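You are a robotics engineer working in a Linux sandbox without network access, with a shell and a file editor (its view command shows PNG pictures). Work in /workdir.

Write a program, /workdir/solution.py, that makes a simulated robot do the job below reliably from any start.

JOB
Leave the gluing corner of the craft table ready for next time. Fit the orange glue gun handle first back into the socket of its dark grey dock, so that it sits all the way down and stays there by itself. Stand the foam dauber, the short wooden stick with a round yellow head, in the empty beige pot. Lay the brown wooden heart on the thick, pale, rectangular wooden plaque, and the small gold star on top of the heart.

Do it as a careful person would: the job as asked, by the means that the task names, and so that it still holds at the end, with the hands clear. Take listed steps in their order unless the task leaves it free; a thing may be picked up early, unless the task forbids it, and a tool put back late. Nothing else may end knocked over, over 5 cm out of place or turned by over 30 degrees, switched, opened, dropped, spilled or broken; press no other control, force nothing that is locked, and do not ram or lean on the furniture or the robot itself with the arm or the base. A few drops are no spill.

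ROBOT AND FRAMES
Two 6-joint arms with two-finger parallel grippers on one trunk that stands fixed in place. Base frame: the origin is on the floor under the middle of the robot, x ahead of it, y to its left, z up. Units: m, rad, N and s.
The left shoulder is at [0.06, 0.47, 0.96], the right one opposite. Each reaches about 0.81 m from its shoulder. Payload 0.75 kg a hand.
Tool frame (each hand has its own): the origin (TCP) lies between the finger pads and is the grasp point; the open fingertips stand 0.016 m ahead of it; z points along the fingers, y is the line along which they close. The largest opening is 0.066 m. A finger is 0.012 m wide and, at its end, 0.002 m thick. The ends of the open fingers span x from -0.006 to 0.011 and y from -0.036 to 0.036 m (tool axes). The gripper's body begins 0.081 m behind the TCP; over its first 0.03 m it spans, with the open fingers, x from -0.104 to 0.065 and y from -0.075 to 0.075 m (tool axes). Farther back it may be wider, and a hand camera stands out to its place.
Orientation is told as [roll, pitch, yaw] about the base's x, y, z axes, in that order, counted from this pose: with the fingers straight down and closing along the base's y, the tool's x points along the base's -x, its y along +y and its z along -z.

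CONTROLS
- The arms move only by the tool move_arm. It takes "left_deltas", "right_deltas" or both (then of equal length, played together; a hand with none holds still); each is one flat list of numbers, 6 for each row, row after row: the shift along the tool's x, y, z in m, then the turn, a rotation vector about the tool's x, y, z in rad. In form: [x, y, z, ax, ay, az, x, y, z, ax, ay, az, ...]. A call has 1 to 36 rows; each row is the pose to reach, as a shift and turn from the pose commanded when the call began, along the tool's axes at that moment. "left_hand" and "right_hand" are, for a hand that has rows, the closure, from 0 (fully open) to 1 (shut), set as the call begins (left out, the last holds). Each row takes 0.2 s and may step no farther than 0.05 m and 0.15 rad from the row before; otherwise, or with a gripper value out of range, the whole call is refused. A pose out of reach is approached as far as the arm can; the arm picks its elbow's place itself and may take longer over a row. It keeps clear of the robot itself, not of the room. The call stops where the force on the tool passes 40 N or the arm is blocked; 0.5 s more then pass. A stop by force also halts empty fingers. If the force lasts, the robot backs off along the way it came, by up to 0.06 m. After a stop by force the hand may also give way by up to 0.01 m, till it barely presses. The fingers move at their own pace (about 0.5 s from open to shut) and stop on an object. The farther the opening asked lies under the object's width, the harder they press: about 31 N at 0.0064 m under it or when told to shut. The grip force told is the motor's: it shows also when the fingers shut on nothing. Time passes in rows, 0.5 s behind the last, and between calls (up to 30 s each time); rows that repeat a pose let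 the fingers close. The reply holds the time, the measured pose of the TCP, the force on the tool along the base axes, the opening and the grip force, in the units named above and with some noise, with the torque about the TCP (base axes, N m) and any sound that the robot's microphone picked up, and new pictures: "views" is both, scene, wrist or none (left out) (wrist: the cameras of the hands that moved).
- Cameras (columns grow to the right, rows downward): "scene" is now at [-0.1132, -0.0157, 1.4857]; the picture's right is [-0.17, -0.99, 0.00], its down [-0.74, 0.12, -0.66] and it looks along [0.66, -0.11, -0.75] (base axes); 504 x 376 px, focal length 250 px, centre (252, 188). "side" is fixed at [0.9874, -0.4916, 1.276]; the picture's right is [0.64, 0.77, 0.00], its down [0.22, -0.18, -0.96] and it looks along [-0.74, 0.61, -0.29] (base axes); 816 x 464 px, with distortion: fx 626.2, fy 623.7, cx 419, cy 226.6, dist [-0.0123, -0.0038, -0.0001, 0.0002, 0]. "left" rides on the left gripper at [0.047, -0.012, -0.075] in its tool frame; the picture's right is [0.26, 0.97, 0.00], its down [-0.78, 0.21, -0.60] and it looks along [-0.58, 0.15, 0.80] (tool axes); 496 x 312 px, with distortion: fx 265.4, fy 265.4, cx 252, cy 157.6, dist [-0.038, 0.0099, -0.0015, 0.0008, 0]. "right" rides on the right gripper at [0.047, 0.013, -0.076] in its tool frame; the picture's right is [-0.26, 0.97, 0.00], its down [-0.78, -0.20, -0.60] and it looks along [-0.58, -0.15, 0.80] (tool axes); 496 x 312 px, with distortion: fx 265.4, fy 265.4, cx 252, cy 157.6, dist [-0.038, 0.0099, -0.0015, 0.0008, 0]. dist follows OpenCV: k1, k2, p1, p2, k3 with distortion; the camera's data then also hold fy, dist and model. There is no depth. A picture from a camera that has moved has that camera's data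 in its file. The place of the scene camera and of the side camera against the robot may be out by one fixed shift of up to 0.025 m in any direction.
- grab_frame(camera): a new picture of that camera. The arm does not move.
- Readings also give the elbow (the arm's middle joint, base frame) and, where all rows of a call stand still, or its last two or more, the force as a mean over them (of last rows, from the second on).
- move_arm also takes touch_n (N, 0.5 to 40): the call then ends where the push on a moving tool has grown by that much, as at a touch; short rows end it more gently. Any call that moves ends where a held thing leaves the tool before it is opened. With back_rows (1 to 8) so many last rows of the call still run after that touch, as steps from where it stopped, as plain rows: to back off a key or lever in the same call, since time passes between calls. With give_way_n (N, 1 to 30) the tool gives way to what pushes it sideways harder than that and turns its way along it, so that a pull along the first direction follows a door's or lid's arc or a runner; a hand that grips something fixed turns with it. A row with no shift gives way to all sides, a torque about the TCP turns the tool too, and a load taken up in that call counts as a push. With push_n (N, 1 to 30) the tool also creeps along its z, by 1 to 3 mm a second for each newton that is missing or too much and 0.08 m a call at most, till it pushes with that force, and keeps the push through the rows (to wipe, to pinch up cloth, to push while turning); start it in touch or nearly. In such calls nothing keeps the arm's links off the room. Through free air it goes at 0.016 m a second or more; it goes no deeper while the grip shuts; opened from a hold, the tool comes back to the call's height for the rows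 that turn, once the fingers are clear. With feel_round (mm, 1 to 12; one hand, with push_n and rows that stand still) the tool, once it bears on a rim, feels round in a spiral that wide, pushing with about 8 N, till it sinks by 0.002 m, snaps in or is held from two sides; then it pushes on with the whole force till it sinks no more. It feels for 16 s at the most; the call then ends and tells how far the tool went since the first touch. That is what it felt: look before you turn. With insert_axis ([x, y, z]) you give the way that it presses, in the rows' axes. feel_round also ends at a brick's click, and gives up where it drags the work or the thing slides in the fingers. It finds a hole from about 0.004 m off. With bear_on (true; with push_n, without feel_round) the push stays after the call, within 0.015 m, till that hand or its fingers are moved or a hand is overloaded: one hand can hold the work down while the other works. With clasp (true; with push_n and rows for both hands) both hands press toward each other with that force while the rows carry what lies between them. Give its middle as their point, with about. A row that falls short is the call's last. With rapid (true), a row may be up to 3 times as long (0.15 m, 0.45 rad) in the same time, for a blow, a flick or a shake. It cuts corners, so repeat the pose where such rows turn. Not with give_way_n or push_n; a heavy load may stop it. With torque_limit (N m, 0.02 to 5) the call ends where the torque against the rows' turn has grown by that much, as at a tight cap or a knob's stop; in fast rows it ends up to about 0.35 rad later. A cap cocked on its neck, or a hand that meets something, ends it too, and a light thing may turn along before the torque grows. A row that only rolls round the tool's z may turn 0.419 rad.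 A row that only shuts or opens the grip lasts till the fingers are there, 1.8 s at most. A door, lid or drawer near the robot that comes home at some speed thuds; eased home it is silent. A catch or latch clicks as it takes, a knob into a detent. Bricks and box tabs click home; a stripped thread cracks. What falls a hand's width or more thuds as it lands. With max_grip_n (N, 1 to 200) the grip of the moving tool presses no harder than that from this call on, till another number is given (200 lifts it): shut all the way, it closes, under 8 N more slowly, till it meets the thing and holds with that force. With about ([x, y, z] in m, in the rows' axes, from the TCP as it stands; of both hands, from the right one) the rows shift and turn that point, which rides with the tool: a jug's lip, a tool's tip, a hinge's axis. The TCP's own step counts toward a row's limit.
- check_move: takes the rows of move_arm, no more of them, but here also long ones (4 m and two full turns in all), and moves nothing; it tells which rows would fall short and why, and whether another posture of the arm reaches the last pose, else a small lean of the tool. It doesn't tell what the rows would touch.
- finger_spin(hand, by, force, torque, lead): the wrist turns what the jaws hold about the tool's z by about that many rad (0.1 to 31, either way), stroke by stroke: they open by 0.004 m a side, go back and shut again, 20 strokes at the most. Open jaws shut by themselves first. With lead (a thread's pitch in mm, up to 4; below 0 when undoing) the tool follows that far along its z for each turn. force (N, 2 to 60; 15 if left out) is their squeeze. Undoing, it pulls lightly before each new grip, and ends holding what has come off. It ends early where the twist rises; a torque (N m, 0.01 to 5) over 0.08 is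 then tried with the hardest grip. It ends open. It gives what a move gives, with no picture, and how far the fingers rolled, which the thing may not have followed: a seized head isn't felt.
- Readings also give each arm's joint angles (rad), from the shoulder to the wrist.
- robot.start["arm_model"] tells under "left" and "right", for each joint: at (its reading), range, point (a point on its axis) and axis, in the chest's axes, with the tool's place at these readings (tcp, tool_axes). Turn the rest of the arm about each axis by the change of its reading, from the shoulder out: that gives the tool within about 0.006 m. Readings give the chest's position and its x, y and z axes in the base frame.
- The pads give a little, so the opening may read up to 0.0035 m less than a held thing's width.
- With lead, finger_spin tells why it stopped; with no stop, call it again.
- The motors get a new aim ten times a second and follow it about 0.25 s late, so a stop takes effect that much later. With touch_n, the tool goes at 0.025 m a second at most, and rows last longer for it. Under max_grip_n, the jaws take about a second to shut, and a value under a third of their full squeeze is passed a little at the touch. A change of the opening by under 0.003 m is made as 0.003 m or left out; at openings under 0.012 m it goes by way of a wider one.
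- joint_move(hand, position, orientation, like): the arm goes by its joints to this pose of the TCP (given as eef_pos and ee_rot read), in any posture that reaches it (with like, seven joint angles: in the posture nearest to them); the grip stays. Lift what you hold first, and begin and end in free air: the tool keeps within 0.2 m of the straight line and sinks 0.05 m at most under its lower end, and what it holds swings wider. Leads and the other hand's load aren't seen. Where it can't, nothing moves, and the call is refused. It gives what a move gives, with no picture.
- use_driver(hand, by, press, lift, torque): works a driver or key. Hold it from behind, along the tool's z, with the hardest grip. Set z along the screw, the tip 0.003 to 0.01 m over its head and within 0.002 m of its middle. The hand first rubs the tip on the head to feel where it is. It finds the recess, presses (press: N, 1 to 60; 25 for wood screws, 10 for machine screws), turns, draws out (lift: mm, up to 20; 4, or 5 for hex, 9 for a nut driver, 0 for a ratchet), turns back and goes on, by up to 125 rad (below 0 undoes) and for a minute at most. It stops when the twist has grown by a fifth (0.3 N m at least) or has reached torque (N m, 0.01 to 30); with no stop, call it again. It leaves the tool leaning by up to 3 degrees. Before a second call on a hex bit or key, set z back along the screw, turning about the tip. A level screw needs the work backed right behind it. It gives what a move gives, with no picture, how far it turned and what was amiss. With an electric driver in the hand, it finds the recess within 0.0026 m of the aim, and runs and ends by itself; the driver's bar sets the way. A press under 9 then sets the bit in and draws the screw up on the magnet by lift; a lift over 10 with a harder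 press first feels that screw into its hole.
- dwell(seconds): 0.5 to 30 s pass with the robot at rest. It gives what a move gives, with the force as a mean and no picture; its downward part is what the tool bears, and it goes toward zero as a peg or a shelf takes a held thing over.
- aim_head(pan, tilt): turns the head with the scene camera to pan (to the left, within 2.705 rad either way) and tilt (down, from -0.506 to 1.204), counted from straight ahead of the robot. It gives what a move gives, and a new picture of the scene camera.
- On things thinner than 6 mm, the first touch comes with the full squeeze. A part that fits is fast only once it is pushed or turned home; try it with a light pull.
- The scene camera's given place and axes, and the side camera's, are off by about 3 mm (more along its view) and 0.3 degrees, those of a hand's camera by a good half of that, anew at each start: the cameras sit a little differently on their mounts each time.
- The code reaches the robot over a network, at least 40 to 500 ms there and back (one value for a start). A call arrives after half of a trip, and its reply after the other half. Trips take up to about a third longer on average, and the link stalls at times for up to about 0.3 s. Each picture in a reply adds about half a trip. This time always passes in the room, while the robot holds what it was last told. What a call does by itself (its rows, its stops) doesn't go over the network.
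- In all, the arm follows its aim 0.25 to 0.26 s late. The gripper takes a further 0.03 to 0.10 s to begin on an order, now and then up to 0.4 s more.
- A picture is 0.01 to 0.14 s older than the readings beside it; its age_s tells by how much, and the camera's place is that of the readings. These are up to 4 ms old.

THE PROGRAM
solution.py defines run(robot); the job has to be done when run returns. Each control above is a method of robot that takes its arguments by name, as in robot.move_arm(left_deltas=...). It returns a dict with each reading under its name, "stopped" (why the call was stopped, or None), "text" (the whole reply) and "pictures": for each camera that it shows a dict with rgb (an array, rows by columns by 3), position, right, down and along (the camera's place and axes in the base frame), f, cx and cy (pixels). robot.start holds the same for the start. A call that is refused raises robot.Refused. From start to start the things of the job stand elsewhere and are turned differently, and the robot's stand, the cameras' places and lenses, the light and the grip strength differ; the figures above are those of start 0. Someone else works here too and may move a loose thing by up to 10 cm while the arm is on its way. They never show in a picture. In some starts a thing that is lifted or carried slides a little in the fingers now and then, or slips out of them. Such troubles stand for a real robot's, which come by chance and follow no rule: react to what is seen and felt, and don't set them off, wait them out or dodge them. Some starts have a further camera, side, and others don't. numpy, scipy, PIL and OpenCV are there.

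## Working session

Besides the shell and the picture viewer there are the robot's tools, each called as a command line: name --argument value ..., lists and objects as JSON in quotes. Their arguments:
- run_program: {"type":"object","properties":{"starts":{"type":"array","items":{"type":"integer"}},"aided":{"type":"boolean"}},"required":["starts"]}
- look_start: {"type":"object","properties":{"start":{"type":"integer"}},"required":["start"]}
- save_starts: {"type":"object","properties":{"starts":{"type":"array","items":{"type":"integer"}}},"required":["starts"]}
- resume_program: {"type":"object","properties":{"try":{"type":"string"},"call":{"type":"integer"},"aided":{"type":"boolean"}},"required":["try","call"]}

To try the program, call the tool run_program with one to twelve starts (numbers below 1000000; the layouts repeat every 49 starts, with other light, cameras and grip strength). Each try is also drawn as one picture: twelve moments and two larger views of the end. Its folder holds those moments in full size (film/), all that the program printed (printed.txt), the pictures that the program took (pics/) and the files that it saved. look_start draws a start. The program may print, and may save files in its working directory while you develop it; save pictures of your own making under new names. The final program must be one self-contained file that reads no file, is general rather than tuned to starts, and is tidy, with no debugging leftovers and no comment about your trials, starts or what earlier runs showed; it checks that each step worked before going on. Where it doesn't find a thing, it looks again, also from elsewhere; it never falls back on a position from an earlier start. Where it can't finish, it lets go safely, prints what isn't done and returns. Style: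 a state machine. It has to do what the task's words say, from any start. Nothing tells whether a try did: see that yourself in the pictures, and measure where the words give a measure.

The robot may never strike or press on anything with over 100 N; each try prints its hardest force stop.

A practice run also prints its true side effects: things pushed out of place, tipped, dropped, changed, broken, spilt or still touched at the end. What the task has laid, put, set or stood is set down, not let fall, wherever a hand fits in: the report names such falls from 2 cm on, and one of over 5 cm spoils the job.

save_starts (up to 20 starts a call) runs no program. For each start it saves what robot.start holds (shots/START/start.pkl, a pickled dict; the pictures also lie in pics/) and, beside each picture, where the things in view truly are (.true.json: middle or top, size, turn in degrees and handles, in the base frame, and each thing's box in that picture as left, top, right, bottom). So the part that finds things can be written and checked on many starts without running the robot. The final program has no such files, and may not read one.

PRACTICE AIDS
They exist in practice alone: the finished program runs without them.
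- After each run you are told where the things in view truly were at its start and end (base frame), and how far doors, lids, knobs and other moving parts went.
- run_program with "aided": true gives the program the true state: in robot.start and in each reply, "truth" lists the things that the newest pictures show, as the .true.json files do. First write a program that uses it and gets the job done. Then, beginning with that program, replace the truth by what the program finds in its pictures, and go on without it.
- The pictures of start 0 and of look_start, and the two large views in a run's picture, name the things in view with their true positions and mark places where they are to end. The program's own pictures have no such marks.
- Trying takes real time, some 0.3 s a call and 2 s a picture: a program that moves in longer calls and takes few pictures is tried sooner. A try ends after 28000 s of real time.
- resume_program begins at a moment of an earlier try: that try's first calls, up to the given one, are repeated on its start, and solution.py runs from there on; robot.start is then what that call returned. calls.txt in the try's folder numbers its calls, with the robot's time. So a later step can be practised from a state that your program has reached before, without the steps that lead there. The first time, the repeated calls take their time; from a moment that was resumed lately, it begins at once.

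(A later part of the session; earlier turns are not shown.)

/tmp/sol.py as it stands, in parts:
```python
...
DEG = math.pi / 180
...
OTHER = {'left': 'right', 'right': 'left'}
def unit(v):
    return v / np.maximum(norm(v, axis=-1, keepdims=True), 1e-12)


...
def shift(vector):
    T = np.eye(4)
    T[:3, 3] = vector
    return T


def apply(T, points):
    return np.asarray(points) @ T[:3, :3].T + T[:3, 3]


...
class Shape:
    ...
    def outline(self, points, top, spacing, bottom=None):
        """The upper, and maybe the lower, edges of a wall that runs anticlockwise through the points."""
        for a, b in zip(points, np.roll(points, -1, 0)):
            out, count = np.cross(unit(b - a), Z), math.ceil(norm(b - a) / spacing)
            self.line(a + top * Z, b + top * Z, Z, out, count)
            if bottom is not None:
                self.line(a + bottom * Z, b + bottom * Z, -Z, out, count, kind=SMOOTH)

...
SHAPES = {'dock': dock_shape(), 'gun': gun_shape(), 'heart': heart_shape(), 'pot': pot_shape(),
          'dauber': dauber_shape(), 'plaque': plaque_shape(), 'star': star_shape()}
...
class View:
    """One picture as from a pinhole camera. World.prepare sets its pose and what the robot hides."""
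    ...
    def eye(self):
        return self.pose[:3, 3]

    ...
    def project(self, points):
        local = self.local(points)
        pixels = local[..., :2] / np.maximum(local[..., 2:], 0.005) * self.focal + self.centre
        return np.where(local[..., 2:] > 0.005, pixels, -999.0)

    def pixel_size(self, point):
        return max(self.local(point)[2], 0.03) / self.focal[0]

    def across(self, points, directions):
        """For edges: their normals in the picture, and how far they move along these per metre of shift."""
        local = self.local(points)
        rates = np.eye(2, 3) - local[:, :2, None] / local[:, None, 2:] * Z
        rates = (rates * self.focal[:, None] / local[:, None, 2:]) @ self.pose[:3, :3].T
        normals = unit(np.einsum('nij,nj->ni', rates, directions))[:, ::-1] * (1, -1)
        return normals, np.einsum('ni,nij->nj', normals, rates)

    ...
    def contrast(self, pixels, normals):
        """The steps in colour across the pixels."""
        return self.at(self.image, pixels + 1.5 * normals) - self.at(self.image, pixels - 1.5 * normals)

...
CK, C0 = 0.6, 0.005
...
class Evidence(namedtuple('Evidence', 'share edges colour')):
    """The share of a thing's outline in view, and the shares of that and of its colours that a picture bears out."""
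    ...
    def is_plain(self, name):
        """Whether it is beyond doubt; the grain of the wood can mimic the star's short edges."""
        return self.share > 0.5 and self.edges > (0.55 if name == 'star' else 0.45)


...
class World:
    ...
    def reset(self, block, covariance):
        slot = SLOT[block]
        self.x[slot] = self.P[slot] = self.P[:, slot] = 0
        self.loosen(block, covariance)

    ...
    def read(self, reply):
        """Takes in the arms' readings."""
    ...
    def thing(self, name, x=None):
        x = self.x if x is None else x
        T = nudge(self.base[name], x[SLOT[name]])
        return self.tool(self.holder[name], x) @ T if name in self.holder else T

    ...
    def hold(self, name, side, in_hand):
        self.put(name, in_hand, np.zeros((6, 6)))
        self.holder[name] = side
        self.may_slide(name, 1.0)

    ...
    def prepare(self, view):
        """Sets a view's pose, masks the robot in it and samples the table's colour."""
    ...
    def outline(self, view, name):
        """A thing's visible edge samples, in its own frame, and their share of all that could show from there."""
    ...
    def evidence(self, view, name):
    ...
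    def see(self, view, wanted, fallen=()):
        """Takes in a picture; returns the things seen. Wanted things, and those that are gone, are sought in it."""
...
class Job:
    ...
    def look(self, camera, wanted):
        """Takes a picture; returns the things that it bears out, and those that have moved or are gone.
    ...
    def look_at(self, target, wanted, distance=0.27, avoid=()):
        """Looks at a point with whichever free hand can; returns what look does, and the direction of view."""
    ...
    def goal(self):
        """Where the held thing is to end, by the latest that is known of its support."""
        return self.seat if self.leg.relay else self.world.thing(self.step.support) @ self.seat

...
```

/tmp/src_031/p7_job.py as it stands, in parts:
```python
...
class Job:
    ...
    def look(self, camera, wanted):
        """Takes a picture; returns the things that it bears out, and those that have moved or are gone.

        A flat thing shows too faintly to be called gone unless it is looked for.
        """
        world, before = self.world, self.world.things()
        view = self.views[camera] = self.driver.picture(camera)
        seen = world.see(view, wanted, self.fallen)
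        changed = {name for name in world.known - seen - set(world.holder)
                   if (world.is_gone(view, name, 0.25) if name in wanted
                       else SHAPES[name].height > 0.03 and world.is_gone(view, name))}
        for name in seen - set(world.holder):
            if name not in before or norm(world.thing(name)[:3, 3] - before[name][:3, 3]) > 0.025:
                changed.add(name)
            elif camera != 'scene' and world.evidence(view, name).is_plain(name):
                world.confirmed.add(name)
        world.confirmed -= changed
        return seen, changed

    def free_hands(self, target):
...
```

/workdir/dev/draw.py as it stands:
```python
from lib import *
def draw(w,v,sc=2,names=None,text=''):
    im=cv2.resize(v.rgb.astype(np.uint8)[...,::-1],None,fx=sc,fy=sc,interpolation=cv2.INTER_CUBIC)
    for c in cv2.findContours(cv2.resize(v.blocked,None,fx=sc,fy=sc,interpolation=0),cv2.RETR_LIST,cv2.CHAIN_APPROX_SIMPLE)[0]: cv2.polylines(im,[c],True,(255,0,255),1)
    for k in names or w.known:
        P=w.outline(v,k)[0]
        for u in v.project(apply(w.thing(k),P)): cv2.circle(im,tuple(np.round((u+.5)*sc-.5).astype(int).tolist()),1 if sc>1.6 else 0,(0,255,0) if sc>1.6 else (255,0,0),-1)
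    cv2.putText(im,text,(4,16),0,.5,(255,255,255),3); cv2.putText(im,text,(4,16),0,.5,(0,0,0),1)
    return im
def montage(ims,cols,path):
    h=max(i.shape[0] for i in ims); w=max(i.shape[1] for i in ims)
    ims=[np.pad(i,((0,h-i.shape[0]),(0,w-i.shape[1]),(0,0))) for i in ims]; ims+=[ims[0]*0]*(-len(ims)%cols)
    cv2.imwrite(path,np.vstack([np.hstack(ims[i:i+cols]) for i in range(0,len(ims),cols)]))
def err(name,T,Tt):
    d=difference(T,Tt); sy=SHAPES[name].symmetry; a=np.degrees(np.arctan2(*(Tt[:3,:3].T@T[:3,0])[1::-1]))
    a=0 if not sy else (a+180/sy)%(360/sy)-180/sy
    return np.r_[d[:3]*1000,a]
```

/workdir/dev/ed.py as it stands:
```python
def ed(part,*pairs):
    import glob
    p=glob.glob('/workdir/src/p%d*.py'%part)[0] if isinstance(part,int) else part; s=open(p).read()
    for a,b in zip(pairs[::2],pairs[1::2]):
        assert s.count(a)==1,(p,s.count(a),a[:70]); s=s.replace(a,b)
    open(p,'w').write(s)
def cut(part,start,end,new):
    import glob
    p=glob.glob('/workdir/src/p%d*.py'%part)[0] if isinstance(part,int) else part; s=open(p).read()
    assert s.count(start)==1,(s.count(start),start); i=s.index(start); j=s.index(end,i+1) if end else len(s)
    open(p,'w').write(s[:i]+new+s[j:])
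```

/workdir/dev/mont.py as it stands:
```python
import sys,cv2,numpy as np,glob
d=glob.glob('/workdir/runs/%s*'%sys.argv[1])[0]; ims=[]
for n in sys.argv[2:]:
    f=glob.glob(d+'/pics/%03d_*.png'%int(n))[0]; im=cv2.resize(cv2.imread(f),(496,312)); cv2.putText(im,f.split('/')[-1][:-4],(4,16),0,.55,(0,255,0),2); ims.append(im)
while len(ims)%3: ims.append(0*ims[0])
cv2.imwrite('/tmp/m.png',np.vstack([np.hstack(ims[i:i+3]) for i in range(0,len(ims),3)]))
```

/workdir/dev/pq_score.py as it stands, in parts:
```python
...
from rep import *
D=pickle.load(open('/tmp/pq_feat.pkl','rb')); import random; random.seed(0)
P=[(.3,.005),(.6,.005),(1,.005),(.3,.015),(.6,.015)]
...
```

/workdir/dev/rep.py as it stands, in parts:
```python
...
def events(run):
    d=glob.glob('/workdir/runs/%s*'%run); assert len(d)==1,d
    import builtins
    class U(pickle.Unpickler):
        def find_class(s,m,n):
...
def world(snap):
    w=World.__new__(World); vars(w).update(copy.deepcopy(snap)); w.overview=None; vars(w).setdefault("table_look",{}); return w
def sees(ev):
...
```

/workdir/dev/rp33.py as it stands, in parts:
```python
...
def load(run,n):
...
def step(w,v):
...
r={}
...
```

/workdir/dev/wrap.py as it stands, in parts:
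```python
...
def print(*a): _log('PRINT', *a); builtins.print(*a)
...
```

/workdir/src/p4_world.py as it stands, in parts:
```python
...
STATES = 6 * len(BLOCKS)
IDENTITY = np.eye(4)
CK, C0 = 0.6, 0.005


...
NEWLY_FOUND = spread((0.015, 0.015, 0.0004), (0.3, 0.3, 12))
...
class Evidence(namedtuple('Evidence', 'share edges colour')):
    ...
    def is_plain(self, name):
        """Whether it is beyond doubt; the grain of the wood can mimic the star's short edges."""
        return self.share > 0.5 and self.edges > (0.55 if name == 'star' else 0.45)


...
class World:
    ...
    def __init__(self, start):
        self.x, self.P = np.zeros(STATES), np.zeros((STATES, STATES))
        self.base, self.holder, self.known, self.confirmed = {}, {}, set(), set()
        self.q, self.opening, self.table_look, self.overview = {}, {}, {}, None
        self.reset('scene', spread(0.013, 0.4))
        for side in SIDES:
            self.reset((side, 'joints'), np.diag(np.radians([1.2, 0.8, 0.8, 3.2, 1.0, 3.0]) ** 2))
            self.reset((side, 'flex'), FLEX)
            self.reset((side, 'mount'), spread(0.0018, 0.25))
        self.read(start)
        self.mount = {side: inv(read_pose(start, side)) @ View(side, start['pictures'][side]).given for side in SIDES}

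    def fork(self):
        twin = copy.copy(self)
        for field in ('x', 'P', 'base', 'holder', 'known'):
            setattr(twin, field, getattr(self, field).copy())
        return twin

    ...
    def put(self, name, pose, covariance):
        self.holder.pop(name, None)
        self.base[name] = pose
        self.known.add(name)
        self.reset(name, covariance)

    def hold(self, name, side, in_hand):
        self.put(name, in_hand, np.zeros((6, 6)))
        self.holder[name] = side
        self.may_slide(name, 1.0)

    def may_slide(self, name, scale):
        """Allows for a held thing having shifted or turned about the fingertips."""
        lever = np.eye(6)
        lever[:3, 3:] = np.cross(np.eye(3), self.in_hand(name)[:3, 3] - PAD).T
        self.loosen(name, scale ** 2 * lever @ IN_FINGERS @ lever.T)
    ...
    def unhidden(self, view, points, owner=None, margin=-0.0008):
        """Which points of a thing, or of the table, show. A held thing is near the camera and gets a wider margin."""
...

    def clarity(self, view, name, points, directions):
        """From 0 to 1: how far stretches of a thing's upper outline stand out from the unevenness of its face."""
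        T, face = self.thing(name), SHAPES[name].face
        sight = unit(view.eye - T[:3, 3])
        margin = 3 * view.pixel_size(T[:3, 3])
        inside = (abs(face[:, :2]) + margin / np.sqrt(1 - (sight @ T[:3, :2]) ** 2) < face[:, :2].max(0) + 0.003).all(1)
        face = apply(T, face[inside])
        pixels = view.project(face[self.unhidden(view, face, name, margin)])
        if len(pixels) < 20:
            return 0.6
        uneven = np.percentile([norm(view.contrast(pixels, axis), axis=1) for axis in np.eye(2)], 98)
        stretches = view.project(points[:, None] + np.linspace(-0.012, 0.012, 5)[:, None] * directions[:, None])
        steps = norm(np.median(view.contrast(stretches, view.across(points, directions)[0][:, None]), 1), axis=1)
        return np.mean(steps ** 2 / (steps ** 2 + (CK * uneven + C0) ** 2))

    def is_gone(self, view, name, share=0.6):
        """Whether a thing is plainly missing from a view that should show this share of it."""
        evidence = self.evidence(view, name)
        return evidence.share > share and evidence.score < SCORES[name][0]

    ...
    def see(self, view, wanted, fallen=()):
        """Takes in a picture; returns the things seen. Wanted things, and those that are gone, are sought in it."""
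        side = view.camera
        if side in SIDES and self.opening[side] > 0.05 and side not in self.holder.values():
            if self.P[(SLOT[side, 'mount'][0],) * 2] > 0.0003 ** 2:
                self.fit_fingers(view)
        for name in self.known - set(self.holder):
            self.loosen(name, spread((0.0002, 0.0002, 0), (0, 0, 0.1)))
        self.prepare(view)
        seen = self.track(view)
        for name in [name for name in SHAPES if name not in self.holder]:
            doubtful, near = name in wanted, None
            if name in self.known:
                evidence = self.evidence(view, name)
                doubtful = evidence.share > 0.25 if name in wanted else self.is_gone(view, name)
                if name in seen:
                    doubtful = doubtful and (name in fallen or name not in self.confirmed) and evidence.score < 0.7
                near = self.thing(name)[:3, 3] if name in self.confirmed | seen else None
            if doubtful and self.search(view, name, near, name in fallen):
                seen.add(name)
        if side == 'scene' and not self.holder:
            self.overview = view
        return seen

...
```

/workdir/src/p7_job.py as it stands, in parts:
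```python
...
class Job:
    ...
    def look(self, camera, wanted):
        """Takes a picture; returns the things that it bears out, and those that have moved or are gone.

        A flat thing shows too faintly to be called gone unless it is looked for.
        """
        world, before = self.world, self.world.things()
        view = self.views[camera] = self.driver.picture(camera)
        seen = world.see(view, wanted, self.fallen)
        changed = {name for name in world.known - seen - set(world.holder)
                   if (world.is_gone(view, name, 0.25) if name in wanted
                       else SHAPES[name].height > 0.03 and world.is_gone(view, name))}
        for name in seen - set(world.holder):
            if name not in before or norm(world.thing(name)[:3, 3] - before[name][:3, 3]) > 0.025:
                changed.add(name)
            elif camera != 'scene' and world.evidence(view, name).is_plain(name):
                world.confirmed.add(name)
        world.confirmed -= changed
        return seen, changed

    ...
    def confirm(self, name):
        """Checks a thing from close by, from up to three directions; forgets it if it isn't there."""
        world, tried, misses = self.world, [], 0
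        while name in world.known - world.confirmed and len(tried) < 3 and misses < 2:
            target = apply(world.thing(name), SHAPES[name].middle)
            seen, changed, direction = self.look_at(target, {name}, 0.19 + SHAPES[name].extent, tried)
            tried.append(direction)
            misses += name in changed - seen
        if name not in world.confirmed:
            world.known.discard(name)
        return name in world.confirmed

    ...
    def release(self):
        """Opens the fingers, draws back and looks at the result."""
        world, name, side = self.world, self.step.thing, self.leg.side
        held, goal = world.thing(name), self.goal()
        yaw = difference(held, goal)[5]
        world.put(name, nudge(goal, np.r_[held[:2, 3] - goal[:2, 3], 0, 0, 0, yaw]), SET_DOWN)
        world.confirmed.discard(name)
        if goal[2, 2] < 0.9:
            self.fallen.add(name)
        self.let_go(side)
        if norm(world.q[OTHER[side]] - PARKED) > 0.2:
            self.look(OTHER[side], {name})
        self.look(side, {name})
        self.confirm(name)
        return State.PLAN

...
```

```bash
cd /workdir/dev; export PYTHONPATH=.:$PYTHONPATH OMP_NUM_THREADS=1 OPENBLAS_NUM_THREADS=1; python - <<'E'
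from ed import *
ed(4,'CK, C0 = 0.6, 0.005\n','','(CK * uneven + C0)','(0.6 * uneven + 0.005)',
'''        """Whether it is beyond doubt; the grain of the wood can mimic the star's short edges."""
''','''        """Whether it is beyond doubt; the table's grain and edges can mimic the star and the plaque."""
        if name == 'plaque':
            return self.share > 0.75 and self.edges * self.colour > 0.35
''','''        self.q, self.opening, self.table_look, self.overview = {}, {}, {}, None
''','''        self.q, self.opening, self.table_look, self.sightings, self.overview = {}, {}, {}, {}, None
''',"('x', 'P', 'base', 'holder', 'known'):","('x', 'P', 'base', 'holder', 'known', 'sightings'):",
'''        self.known.add(name)
        self.reset(name, covariance)
''','''        self.known.add(name)
        self.sightings[name] = []
        self.reset(name, covariance)

    def vouch(self, view, name):
        """Confirms a thing that shows plainly; one that has lookalikes must do so from two directions."""
        if self.evidence(view, name).is_plain(name):
            direction = unit(self.thing(name)[:3, 3] - view.eye)
            if not SHAPES[name].lookalikes or any(direction @ other < 0.87 for other in self.sightings[name]):
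                self.confirmed.add(name)
            self.sightings[name] = [*self.sightings[name], direction]
''','''                    doubtful = doubtful and (name in fallen or name not in self.confirmed) and evidence.score < 0.7
''','''                    unsure = name in fallen or name not in self.confirmed
                    doubtful &= evidence.score < (0.7 if unsure else 0.55 if SHAPES[name].lookalikes else 0)
''')
ed(7,'''            if name not in before or norm(world.thing(name)[:3, 3] - before[name][:3, 3]) > 0.025:
                changed.add(name)
            elif camera != 'scene' and world.evidence(view, name).is_plain(name):
                world.confirmed.add(name)
        world.confirmed -= changed
''','''            leeway = 0.01 if SHAPES[name].lookalikes else 0.025
            if name not in before or norm(world.thing(name)[:3, 3] - before[name][:3, 3]) > leeway:
                changed.add(name)
            if camera != 'scene':
                world.vouch(view, name)
        world.confirmed -= changed
''','''        """Checks a thing from close by, from up to three directions; forgets it if it isn't there."""
        world, tried, misses = self.world, [], 0
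        while name in world.known - world.confirmed and len(tried) < 3 and misses < 2:
            target = apply(world.thing(name), SHAPES[name].middle)
            seen, changed, direction = self.look_at(target, {name}, 0.19 + SHAPES[name].extent, tried)
''','''        """Checks a thing from close by, from several directions if need be; forgets it if it isn't there."""
        world, shape, tried, misses = self.world, SHAPES[name], [], 0
        while name in world.known - world.confirmed and len(tried) < (5 if shape.lookalikes else 3) and misses < 2:
            target, avoid = apply(world.thing(name), shape.middle), tried + world.sightings[name] * bool(shape.lookalikes)
            seen, changed, direction = self.look_at(target, {name}, 0.19 + shape.extent, avoid)
''','''            self.look(OTHER[side], {name})
        self.look(side, {name})
''','''            self.look(OTHER[side], wanted)
        self.look(side, wanted)
''','''        held, goal = world.thing(name), self.goal()
''','''        held, goal, wanted = world.thing(name), self.goal(), {name, self.step.support}
''')
ed('rep.py','vars(w).setdefault("table_look",{});','vars(w).setdefault("table_look",{}); vars(w).setdefault("sightings",{k:[] for k in w.base});')
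E
cat > pq_keep.py <<'E'
# with the plaque confirmed at its true pose, or 16 mm off it: what does a view that looks for it make of that?
from rep import *
def off(A,B): return norm(A[:2,3]-B[:2,3])
def one(f):
    T=pickle.load(open(f,'rb'))[0]; run=f[8:-4]; res=[]; rng=np.random.default_rng(0)
    if run in('023_start33','034_start42'): return res
    for n,s in sees(events(run)).items():
        w=world(s['before'])
        if 'plaque' not in w.confirmed or 'heart' not in w.known or off(w.thing('plaque'),T)>.005: continue
        on=off(w.thing('heart'),T)<.03
        if not on: continue
        kind='scene' if s['cam']=='scene' else 'held' if 'heart' in w.holder else 'star held' if w.holder else 'on'
        if kind=='star held': continue
        v=View(s['cam'],s['pic']); w.prepare(v)
        if w.outline(v,'plaque')[2]<.25: continue
        seen=w.see(v,{'plaque'}); e=tuple(w.evidence(v,'plaque')); d=off(w.thing('plaque'),T); d2=-1
        if e[0]>.5 and n%2:
            w=world(s['before']); w.base['plaque']=w.base['plaque']@shift(.016*[X,Y,-X,-Y][rng.integers(4)]); w.see(v,{'plaque'}); d2=off(w.thing('plaque'),T)
        res.append((run,n,kind,'plaque' in seen,e,d,d2))
    return res
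if __name__=='__main__':
    import multiprocessing as mp
    with mp.Pool(2) as p: R=sum(p.map(one,sorted(glob.glob('/tmp/pq/0*.pkl'))[20:],1),[])
    pickle.dump(R,open('/tmp/pq_k.pkl','wb'))
    for k in ('held','on','scene'):
        L=[r for r in R if r[2]==k]; W=[r for r in L if r[4][0]>.75]
        print(k,len(L),'unseen',sum(not r[3] for r in L),'gone',sum(not r[3] and Evidence(*r[4]).score<.2 for r in L),'jumps',[(r[0],r[1],int(r[5]*1000),np.round(r[4],2).tolist()) for r in L if r[5]>.008],'corrected %d of %d'%(sum(0<=r[6]<.006 for r in L),sum(r[6]>=0 for r in L)),'whole',len(W),'prod',np.percentile([r[4][1]*r[4][2] for r in W],[2,10,25,50]),'colour',np.percentile([r[4][2] for r in W],[2,10,25,50]))
E
python -W ignore rp33.py; time timeout 560 python -W ignore pq_keep.py
```

```text
41 12 True [333. -66. 860.] 88 [0.56 0.7  0.92]
42 8 True [335.   5. 860.] 45 [0.73 0.64 0.39]
42 12 False [334.   8. 860.] 45 [0.74 0.07 0.05]
42 16 True [287. -82. 860.] 135 [0.69 0.72 0.72]
held 237 unseen 3 gone 1 jumps [] corrected 48 of 78 whole 82 prod [0.157 0.224 0.285 0.381] colour [0.289 0.374 0.446 0.587]
on 264 unseen 18 gone 2 jumps [('025_start66', 161, 8, [0.35, 0.84, 0.61]), ('025_start68', 162, 8, [0.26, 0.79, 0.79]), ('031_start125', 118, 18, [0.7, 0.68, 0.29])] corrected 61 of 94 whole 126 prod [0.099 0.21  0.303 0.392] colour [0.217 0.354 0.464 0.581]
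scene 55 unseen 0 gone 0 jumps [] corrected 29 of 31 whole 55 prod [0.249 0.38  0.441 0.501] colour [0.346 0.526 0.6   0.627]
real	5m45.534s
user	11m4.299s
sys	0m4.378s
```

```bash
cd /workdir/dev; export PYTHONPATH=.:$PYTHONPATH OMP_NUM_THREADS=1 OPENBLAS_NUM_THREADS=1; cp ../src/p4_world.py /tmp/p4_keep.py; python - <<'E'
from ed import *
ed(4,'self.unhidden(view, face, name, margin)','self.unhidden(view, face, name, margin + MM)','for axis in np.eye(2)], 98)','for axis in np.eye(2)], PC)','IDENTITY = np.eye(4)\n','IDENTITY = np.eye(4)\nMM, PC = 0, 98\n')
E
cat > pq_score2.py <<'E'
from rep import *
D=pickle.load(open('/tmp/pq_feat.pkl','rb'))
P=[(0,98),(.006,98),(.012,98),(0,95),(.006,95),(.012,95),(.006,90)]
def off(A,B): return norm(A[:2,3]-B[:2,3])
def row(w,v):
    c=[]
    for sol.MM,sol.PC in P: ev=w.evidence(v,'plaque'); c.append(ev.colour)
    return (ev.share,ev.edges,*c)
def one(r):
    if '023_start33' in r or '034_start42' in r: return []
    T,V=pickle.load(open(r,'rb')); E={x[0]:x for x in V}; o=[]
    for vv in D[r]:
        e=E[vv['n']]; v=View(e[1],e[2]); w=world(e[3]); w.known.discard('plaque'); w.prepare(v)
        for s in [vv['true']]+vv['false']:
            if not s or s['share']<.7 or (s is not vv['true'] and (s['good'].mean()<.45 or off(s['T'],T)<.011)): continue
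            v.pose=s['pose']; w.put('plaque',s['T'],NEWLY_FOUND); o.append((s is vv['true'],1 if 'heart' in w.holder else 0,*row(w,v)))
    for n,s in sees(events(r[8:-4])).items():
        w=world(s['after'])
        if s['cam']=='scene' or w.holder or not {'plaque','heart'}<=w.known or off(w.thing('heart'),T)>.03: continue
        v=View(s['cam'],s['pic']); w.prepare(v)
        if w.outline(v,'plaque')[2]>.7: o.append((1,2,*row(w,v)))
    return o
import multiprocessing as mp
with mp.Pool(2) as p: A=np.array(sum(p.map(one,list(D),1),[]),float)
np.set_printoptions(precision=2)
for k,p in enumerate(P):
    g=lambda a:a[:,3]*a[:,4+k]; print(p)
    for kind in range(3):
        t,x=A[(A[:,1]==kind)&(A[:,0]==1)],A[(A[:,1]==kind)&(A[:,0]==0)]
        print('   ',['free','held','on'][kind],len(t),'true',np.percentile(g(t),[2,10,25,50]),'>.35: %.2f'%(g(t)>.35).mean(),*(('false',len(x),np.percentile(g(x),[90,99,100]),'%.3f'%(g(x)>.35).mean()) if len(x) else ()))
E
time python -W ignore pq_score2.py
```

```text
(0, 98)
    free 265 true [0.19 0.44 0.53 0.6 ] >.35: 0.95 false 572 [0.29 0.39 0.48] 0.021
    held 164 true [0.19 0.24 0.3  0.38] >.35: 0.62 false 446 [0.24 0.34 0.45] 0.009
    on 196 true [0.04 0.14 0.27 0.37] >.35: 0.55
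(0.006, 98)
    free 265 true [0.2  0.44 0.53 0.6 ] >.35: 0.95 false 572 [0.29 0.39 0.48] 0.028
    held 164 true [0.26 0.32 0.38 0.44] >.35: 0.79 false 446 [0.24 0.34 0.46] 0.009
    on 196 true [0.04 0.25 0.39 0.49] >.35: 0.82
(0.012, 98)
    free 265 true [0.19 0.43 0.52 0.6 ] >.35: 0.95 false 572 [0.3  0.4  0.47] 0.035
    held 164 true [0.29 0.33 0.4  0.47] >.35: 0.87 false 446 [0.25 0.38 0.47] 0.025
    on 196 true [0.03 0.27 0.41 0.52] >.35: 0.87
(0, 95)
    free 265 true [0.31 0.47 0.54 0.61] >.35: 0.97 false 572 [0.33 0.43 0.49] 0.077
    held 164 true [0.23 0.27 0.34 0.43] >.35: 0.72 false 446 [0.27 0.38 0.47] 0.016
    on 196 true [0.07 0.2  0.32 0.43] >.35: 0.69
(0.006, 95)
    free 265 true [0.32 0.47 0.54 0.61] >.35: 0.97 false 572 [0.33 0.43 0.49] 0.082
    held 164 true [0.29 0.34 0.41 0.46] >.35: 0.87 false 446 [0.28 0.38 0.47] 0.025
    on 196 true [0.08 0.27 0.42 0.51] >.35: 0.85
(0.012, 95)
    free 265 true [0.32 0.45 0.54 0.61] >.35: 0.97 false 572 [0.34 0.45 0.48] 0.084
    held 164 true [0.3  0.35 0.42 0.49] >.35: 0.90 false 446 [0.29 0.4  0.49] 0.034
    on 196 true [0.06 0.28 0.42 0.54] >.35: 0.88
(0.006, 90)
    free 265 true [0.33 0.48 0.55 0.62] >.35: 0.97 false 572 [0.37 0.47 0.5 ] 0.145
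    held 164 true [0.3  0.36 0.43 0.49] >.35: 0.93 false 446 [0.31 0.42 0.48] 0.049
    on 196 true [0.12 0.32 0.45 0.53] >.35: 0.88
real	0m44.213s
user	1m18.616s
sys	0m4.071s
```

```bash
cd /workdir/dev; export PYTHONPATH=.:$PYTHONPATH OMP_NUM_THREADS=1 OPENBLAS_NUM_THREADS=1; cp /tmp/p4_keep.py ../src/p4_world.py; python - <<'E'
from ed import *
cut(4,'    def clarity(','    def is_gone(','''    def clarity(self, view, name, points, directions):
        """From 0 to 1: how far stretches of a thing's upper outline stand out from the unevenness of its face.

        The face is taken without its blurred border, and without what lies on it and the shadow around that.
        """
        T, face = self.thing(name), SHAPES[name].face
        blur, sight = 3 * view.pixel_size(T[:3, 3]), unit(view.eye - T[:3, 3]) @ T[:3, :2]
        face = apply(T, face[(abs(face[:, :2]) + blur / np.sqrt(1 - sight ** 2) < face[:, :2].max(0) + 0.003).all(1)])
        pixels = view.project(face[self.unhidden(view, face, name, blur + 0.009)])
        if len(pixels) < 20:
            return 0.6
        uneven = np.percentile([norm(view.contrast(pixels, axis), axis=1) for axis in np.eye(2)], 98)
        stretches = view.project(points[:, None] + np.linspace(-0.012, 0.012, 5)[:, None] * directions[:, None])
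        steps = norm(np.median(view.contrast(stretches, view.across(points, directions)[0][:, None]), 1), axis=1)
        return np.mean(steps ** 2 / (steps ** 2 + (0.6 * uneven + 0.005) ** 2))

''')
E
grep -n "def hides" -B2 -A16 ../src/p1_geometry.py; grep -n "def heart_grasps" -A32 ../src/p2_shapes.py; grep -n "def entry_pose" -A12 ../src/p*.py; sed -n '/^14[0-9] /p;/^15[0-5] /p' ../runs/033_start41/calls.txt | tr '\n' ';'; cd ..; python dev/mont.py 033_start41 182 187 194
```

```text
119-        return self.gaps(points).min() if len(points) else 1.0
120-
121:    def hides(self, eye, points, margin=-0.0008):
122-        """Which of the points lie behind a body, grown by the margin, as seen from the eye."""
123-        length = norm(eye - points, axis=1)
124-        rate = self.normals @ unit(eye - points).T
125-        cut = -(self.normals @ points.T + self.offsets - margin) / np.where(abs(rate) < 1e-9, 1e-9, rate)
126-        enter = np.maximum.reduceat(np.where(rate <= -1e-9, cut, 0.002), self.first)
127-        leave = np.minimum.reduceat(np.where(rate > -1e-9, cut, length), self.first)
128-        return (np.maximum(enter, 0.002) < leave).any(0)
129-
130-
131-# ---------------------------------------------------------------------------------- the arms
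132-
133-SHOULDER = {'left': np.array([0.06, 0.47, 0.96]), 'right': np.array([0.06, -0.47, 0.96])}
134-UPPER_ARM, FOREARM, HAND = np.array([0.0595, 0, 0.3]), 0.3, 0.1997
135-FINGERS_DOWN = turn(math.pi * Y)
136-OPEN = 0.066
137-PARKED = np.array([0, -0.28, 1.40, 0, 2.02, 0])
306:def heart_grasps():
307-    """The heart is as wide as the fingers open. They take the slim wedge between a lobe and the side opposite."""
308-    for sign, tilt, flip in itertools.product((1, -1), range(-35, 46, 5), (0, 1)):
309-        heading, middle = (90 + 35 * sign) * DEG, (0.0078 * sign, 0.0039, 0.0015)
310-        tool, _, ahead = flat_pinch(middle, heading, tilt * DEG, flip, 0.008)
311-        inward, leftward, _ = turn(heading * Z)[:3, :3].T
312-        yield (shift(-ahead * inward) @ tool, ((tilt - 10) / 22) ** 2 + 0.5 * flip,
313-               -0.022 * inward + 0.002 * sign * leftward)
314-
315-
316-def star_grasps():
317-    """Across the star, square to one of its tips, where it is narrowest to the touch."""
318-    for heading, tilt, flip in itertools.product(range(18, 360, 36), range(-40, 41, 5), (0, 1)):
319-        tool, back, ahead = flat_pinch(0 * Z, 0, tilt * DEG, flip, 0.003)
320-        yield turn(heading * DEG * Z) @ shift(-(back + ahead) / 2 * X) @ tool, (tilt / 15) ** 2 + 0.5 * flip, 0 * X
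321-
322-
323-def entry_pose(name, thing, tool):
324-    """The pose at which the open fingers come down beside a thing, to hold it with the tool at the given pose."""
325-    grasps, grasp = GRASPS[name], inv(thing) @ tool
326-    nearest = norm(grasps.poses[:, :3, :3] - grasp[:3, :3], axis=(1, 2)).argmin()
327-    return shift(thing[:3, :3] @ grasps.entries[nearest]) @ tool
328-
329-
330-def grasp_set(name, candidates, opening, *rest):
331-    """Those of the candidates in which the open hand is clear of the thing itself."""
332-    points = SHAPES[name].solids.points
333-    kept = [(tool, cost, entry) for tool, cost, entry in candidates
334-            if HAND_BODY.gap(apply(inv(tool), points)) > 0.007
335-            and all(FINGER_BODY.gap(apply(inv(T), points - entry)) > 0.0025 for T in finger_poses(tool, opening))]
336-    return Grasps(*(np.array(column) for column in zip(*kept)), opening, *rest)
337-
338-
../src/p2_shapes.py:323:def entry_pose(name, thing, tool):
../src/p2_shapes.py-324-    """The pose at which the open fingers come down beside a thing, to hold it with the tool at the given pose."""
../src/p2_shapes.py-325-    grasps, grasp = GRASPS[name], inv(thing) @ tool
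../src/p2_shapes.py-326-    nearest = norm(grasps.poses[:, :3, :3] - grasp[:3, :3], axis=(1, 2)).argmin()
../src/p2_shapes.py-327-    return shift(thing[:3, :3] @ grasps.entries[nearest]) @ tool
../src/p2_shapes.py-328-
../src/p2_shapes.py-329-
../src/p2_shapes.py-330-def grasp_set(name, candidates, opening, *rest):
../src/p2_shapes.py-331-    """Those of the candidates in which the open hand is clear of the thing itself."""
../src/p2_shapes.py-332-    points = SHAPES[name].solids.points
../src/p2_shapes.py-333-    kept = [(tool, cost, entry) for tool, cost, entry in candidates
../src/p2_shapes.py-334-            if HAND_BODY.gap(apply(inv(tool), points)) > 0.007
../src/p2_shapes.py-335-            and all(FINGER_BODY.gap(apply(inv(T), points - entry)) > 0.0025 for T in finger_poses(tool, opening))]
140 307.6 s move_arm;141 310.2 s move_arm;142 312.8 s move_arm;143 313.6 s move_arm;144 314.5 s move_arm;145 319.4 s move_arm;146 322.0 s move_arm;147 322.8 s move_arm;148 325.6 s move_arm;149 326.4 s move_arm;150 328.7 s move_arm;151 329.5 s move_arm;152 331.7 s move_arm;153 332.5 s move_arm;154 334.4 s move_arm;155 337.1 s move_arm;
```

View /tmp/m.png

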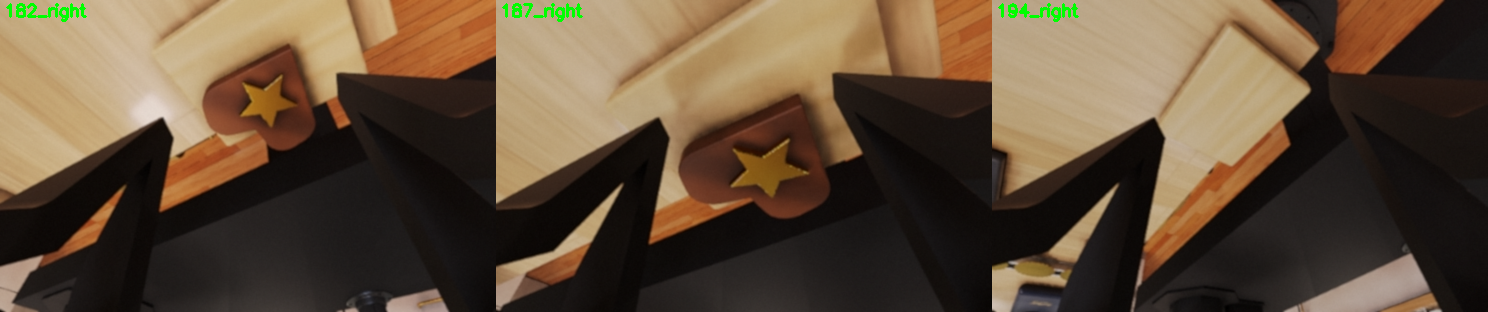

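```bash
cd /workdir/dev; export PYTHONPATH=.:$PYTHONPATH; python - <<'E'
from ed import *
ed(7,'''        world, shape, tried, misses = self.world, SHAPES[name], [], 0
        while name in world.known - world.confirmed and len(tried) < (5 if shape.lookalikes else 3) and misses < 2:
            target, avoid = apply(world.thing(name), shape.middle), tried + world.sightings[name] * bool(shape.lookalikes)
            seen, changed, direction = self.look_at(target, {name}, 0.19 + shape.extent, avoid)
''','''        world, shape, tried, misses = self.world, SHAPES[name], [], 0
        while name in world.known - world.confirmed and len(tried) < (5 if shape.lookalikes else 3) and misses < 2:
            target, avoid = apply(world.thing(name), shape.middle), tried + world.sightings[name][-1:]
            seen, changed, direction = self.look_at(target, {name}, 0.19 + shape.extent, avoid)
''')
cut(4,'    def vouch(','    def hold(','''    def vouch(self, view, name):
        """Confirms a thing that shows plainly; one that has lookalikes must do so from two directions."""
        if self.evidence(view, name).is_plain(name):
            direction, earlier = unit(self.thing(name)[:3, 3] - view.eye), self.sightings[name]
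            if SHAPES[name].lookalikes:
                self.sightings[name] = [*earlier, direction]
            if not SHAPES[name].lookalikes or any(direction @ other < math.cos(30 * DEG) for other in earlier):
                self.confirmed.add(name)

''')
s=open('wrap.py').read().replace("return seen\nWorld.see","return seen\nWorld.see")
E
cd ..; dev/build.sh; awk 'length>120' src/*.py; python dev/fake.py 2 3 2>&1 | tail -4; diff /tmp/src_031/p7_job.py src/p7_job.py
```

```text
2546 solution.py
The gluing corner is ready.
2 calls 168 pics 64 robot 296s cpu 15s
The gluing corner is ready.
3 calls 143 pics 54 robot 251s cpu 11s
49c49,50
<             if name not in before or norm(world.thing(name)[:3, 3] - before[name][:3, 3]) > 0.025:
---
>             leeway = 0.01 if SHAPES[name].lookalikes else 0.025
>             if name not in before or norm(world.thing(name)[:3, 3] - before[name][:3, 3]) > leeway:
51,52c52,53
<             elif camera != 'scene' and world.evidence(view, name).is_plain(name):
<                 world.confirmed.add(name)
---
>             if camera != 'scene':
>                 world.vouch(view, name)
107,111c108,112
<         """Checks a thing from close by, from up to three directions; forgets it if it isn't there."""
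<         world, tried, misses = self.world, [], 0
<         while name in world.known - world.confirmed and len(tried) < 3 and misses < 2:
<             target = apply(world.thing(name), SHAPES[name].middle)
<             seen, changed, direction = self.look_at(target, {name}, 0.19 + SHAPES[name].extent, tried)
---
>         """Checks a thing from close by, from several directions if need be; forgets it if it isn't there."""
>         world, shape, tried, misses = self.world, SHAPES[name], [], 0
>         while name in world.known - world.confirmed and len(tried) < (5 if shape.lookalikes else 3) and misses < 2:
>             target, avoid = apply(world.thing(name), shape.middle), tried + world.sightings[name][-1:]
>             seen, changed, direction = self.look_at(target, {name}, 0.19 + shape.extent, avoid)
401c402
<         held, goal = world.thing(name), self.goal()
---
>         held, goal, wanted = world.thing(name), self.goal(), {name, self.step.support}
409,410c410,411
<             self.look(OTHER[side], {name})
<         self.look(side, {name})
---
>             self.look(OTHER[side], wanted)
>         self.look(side, wanted)
```

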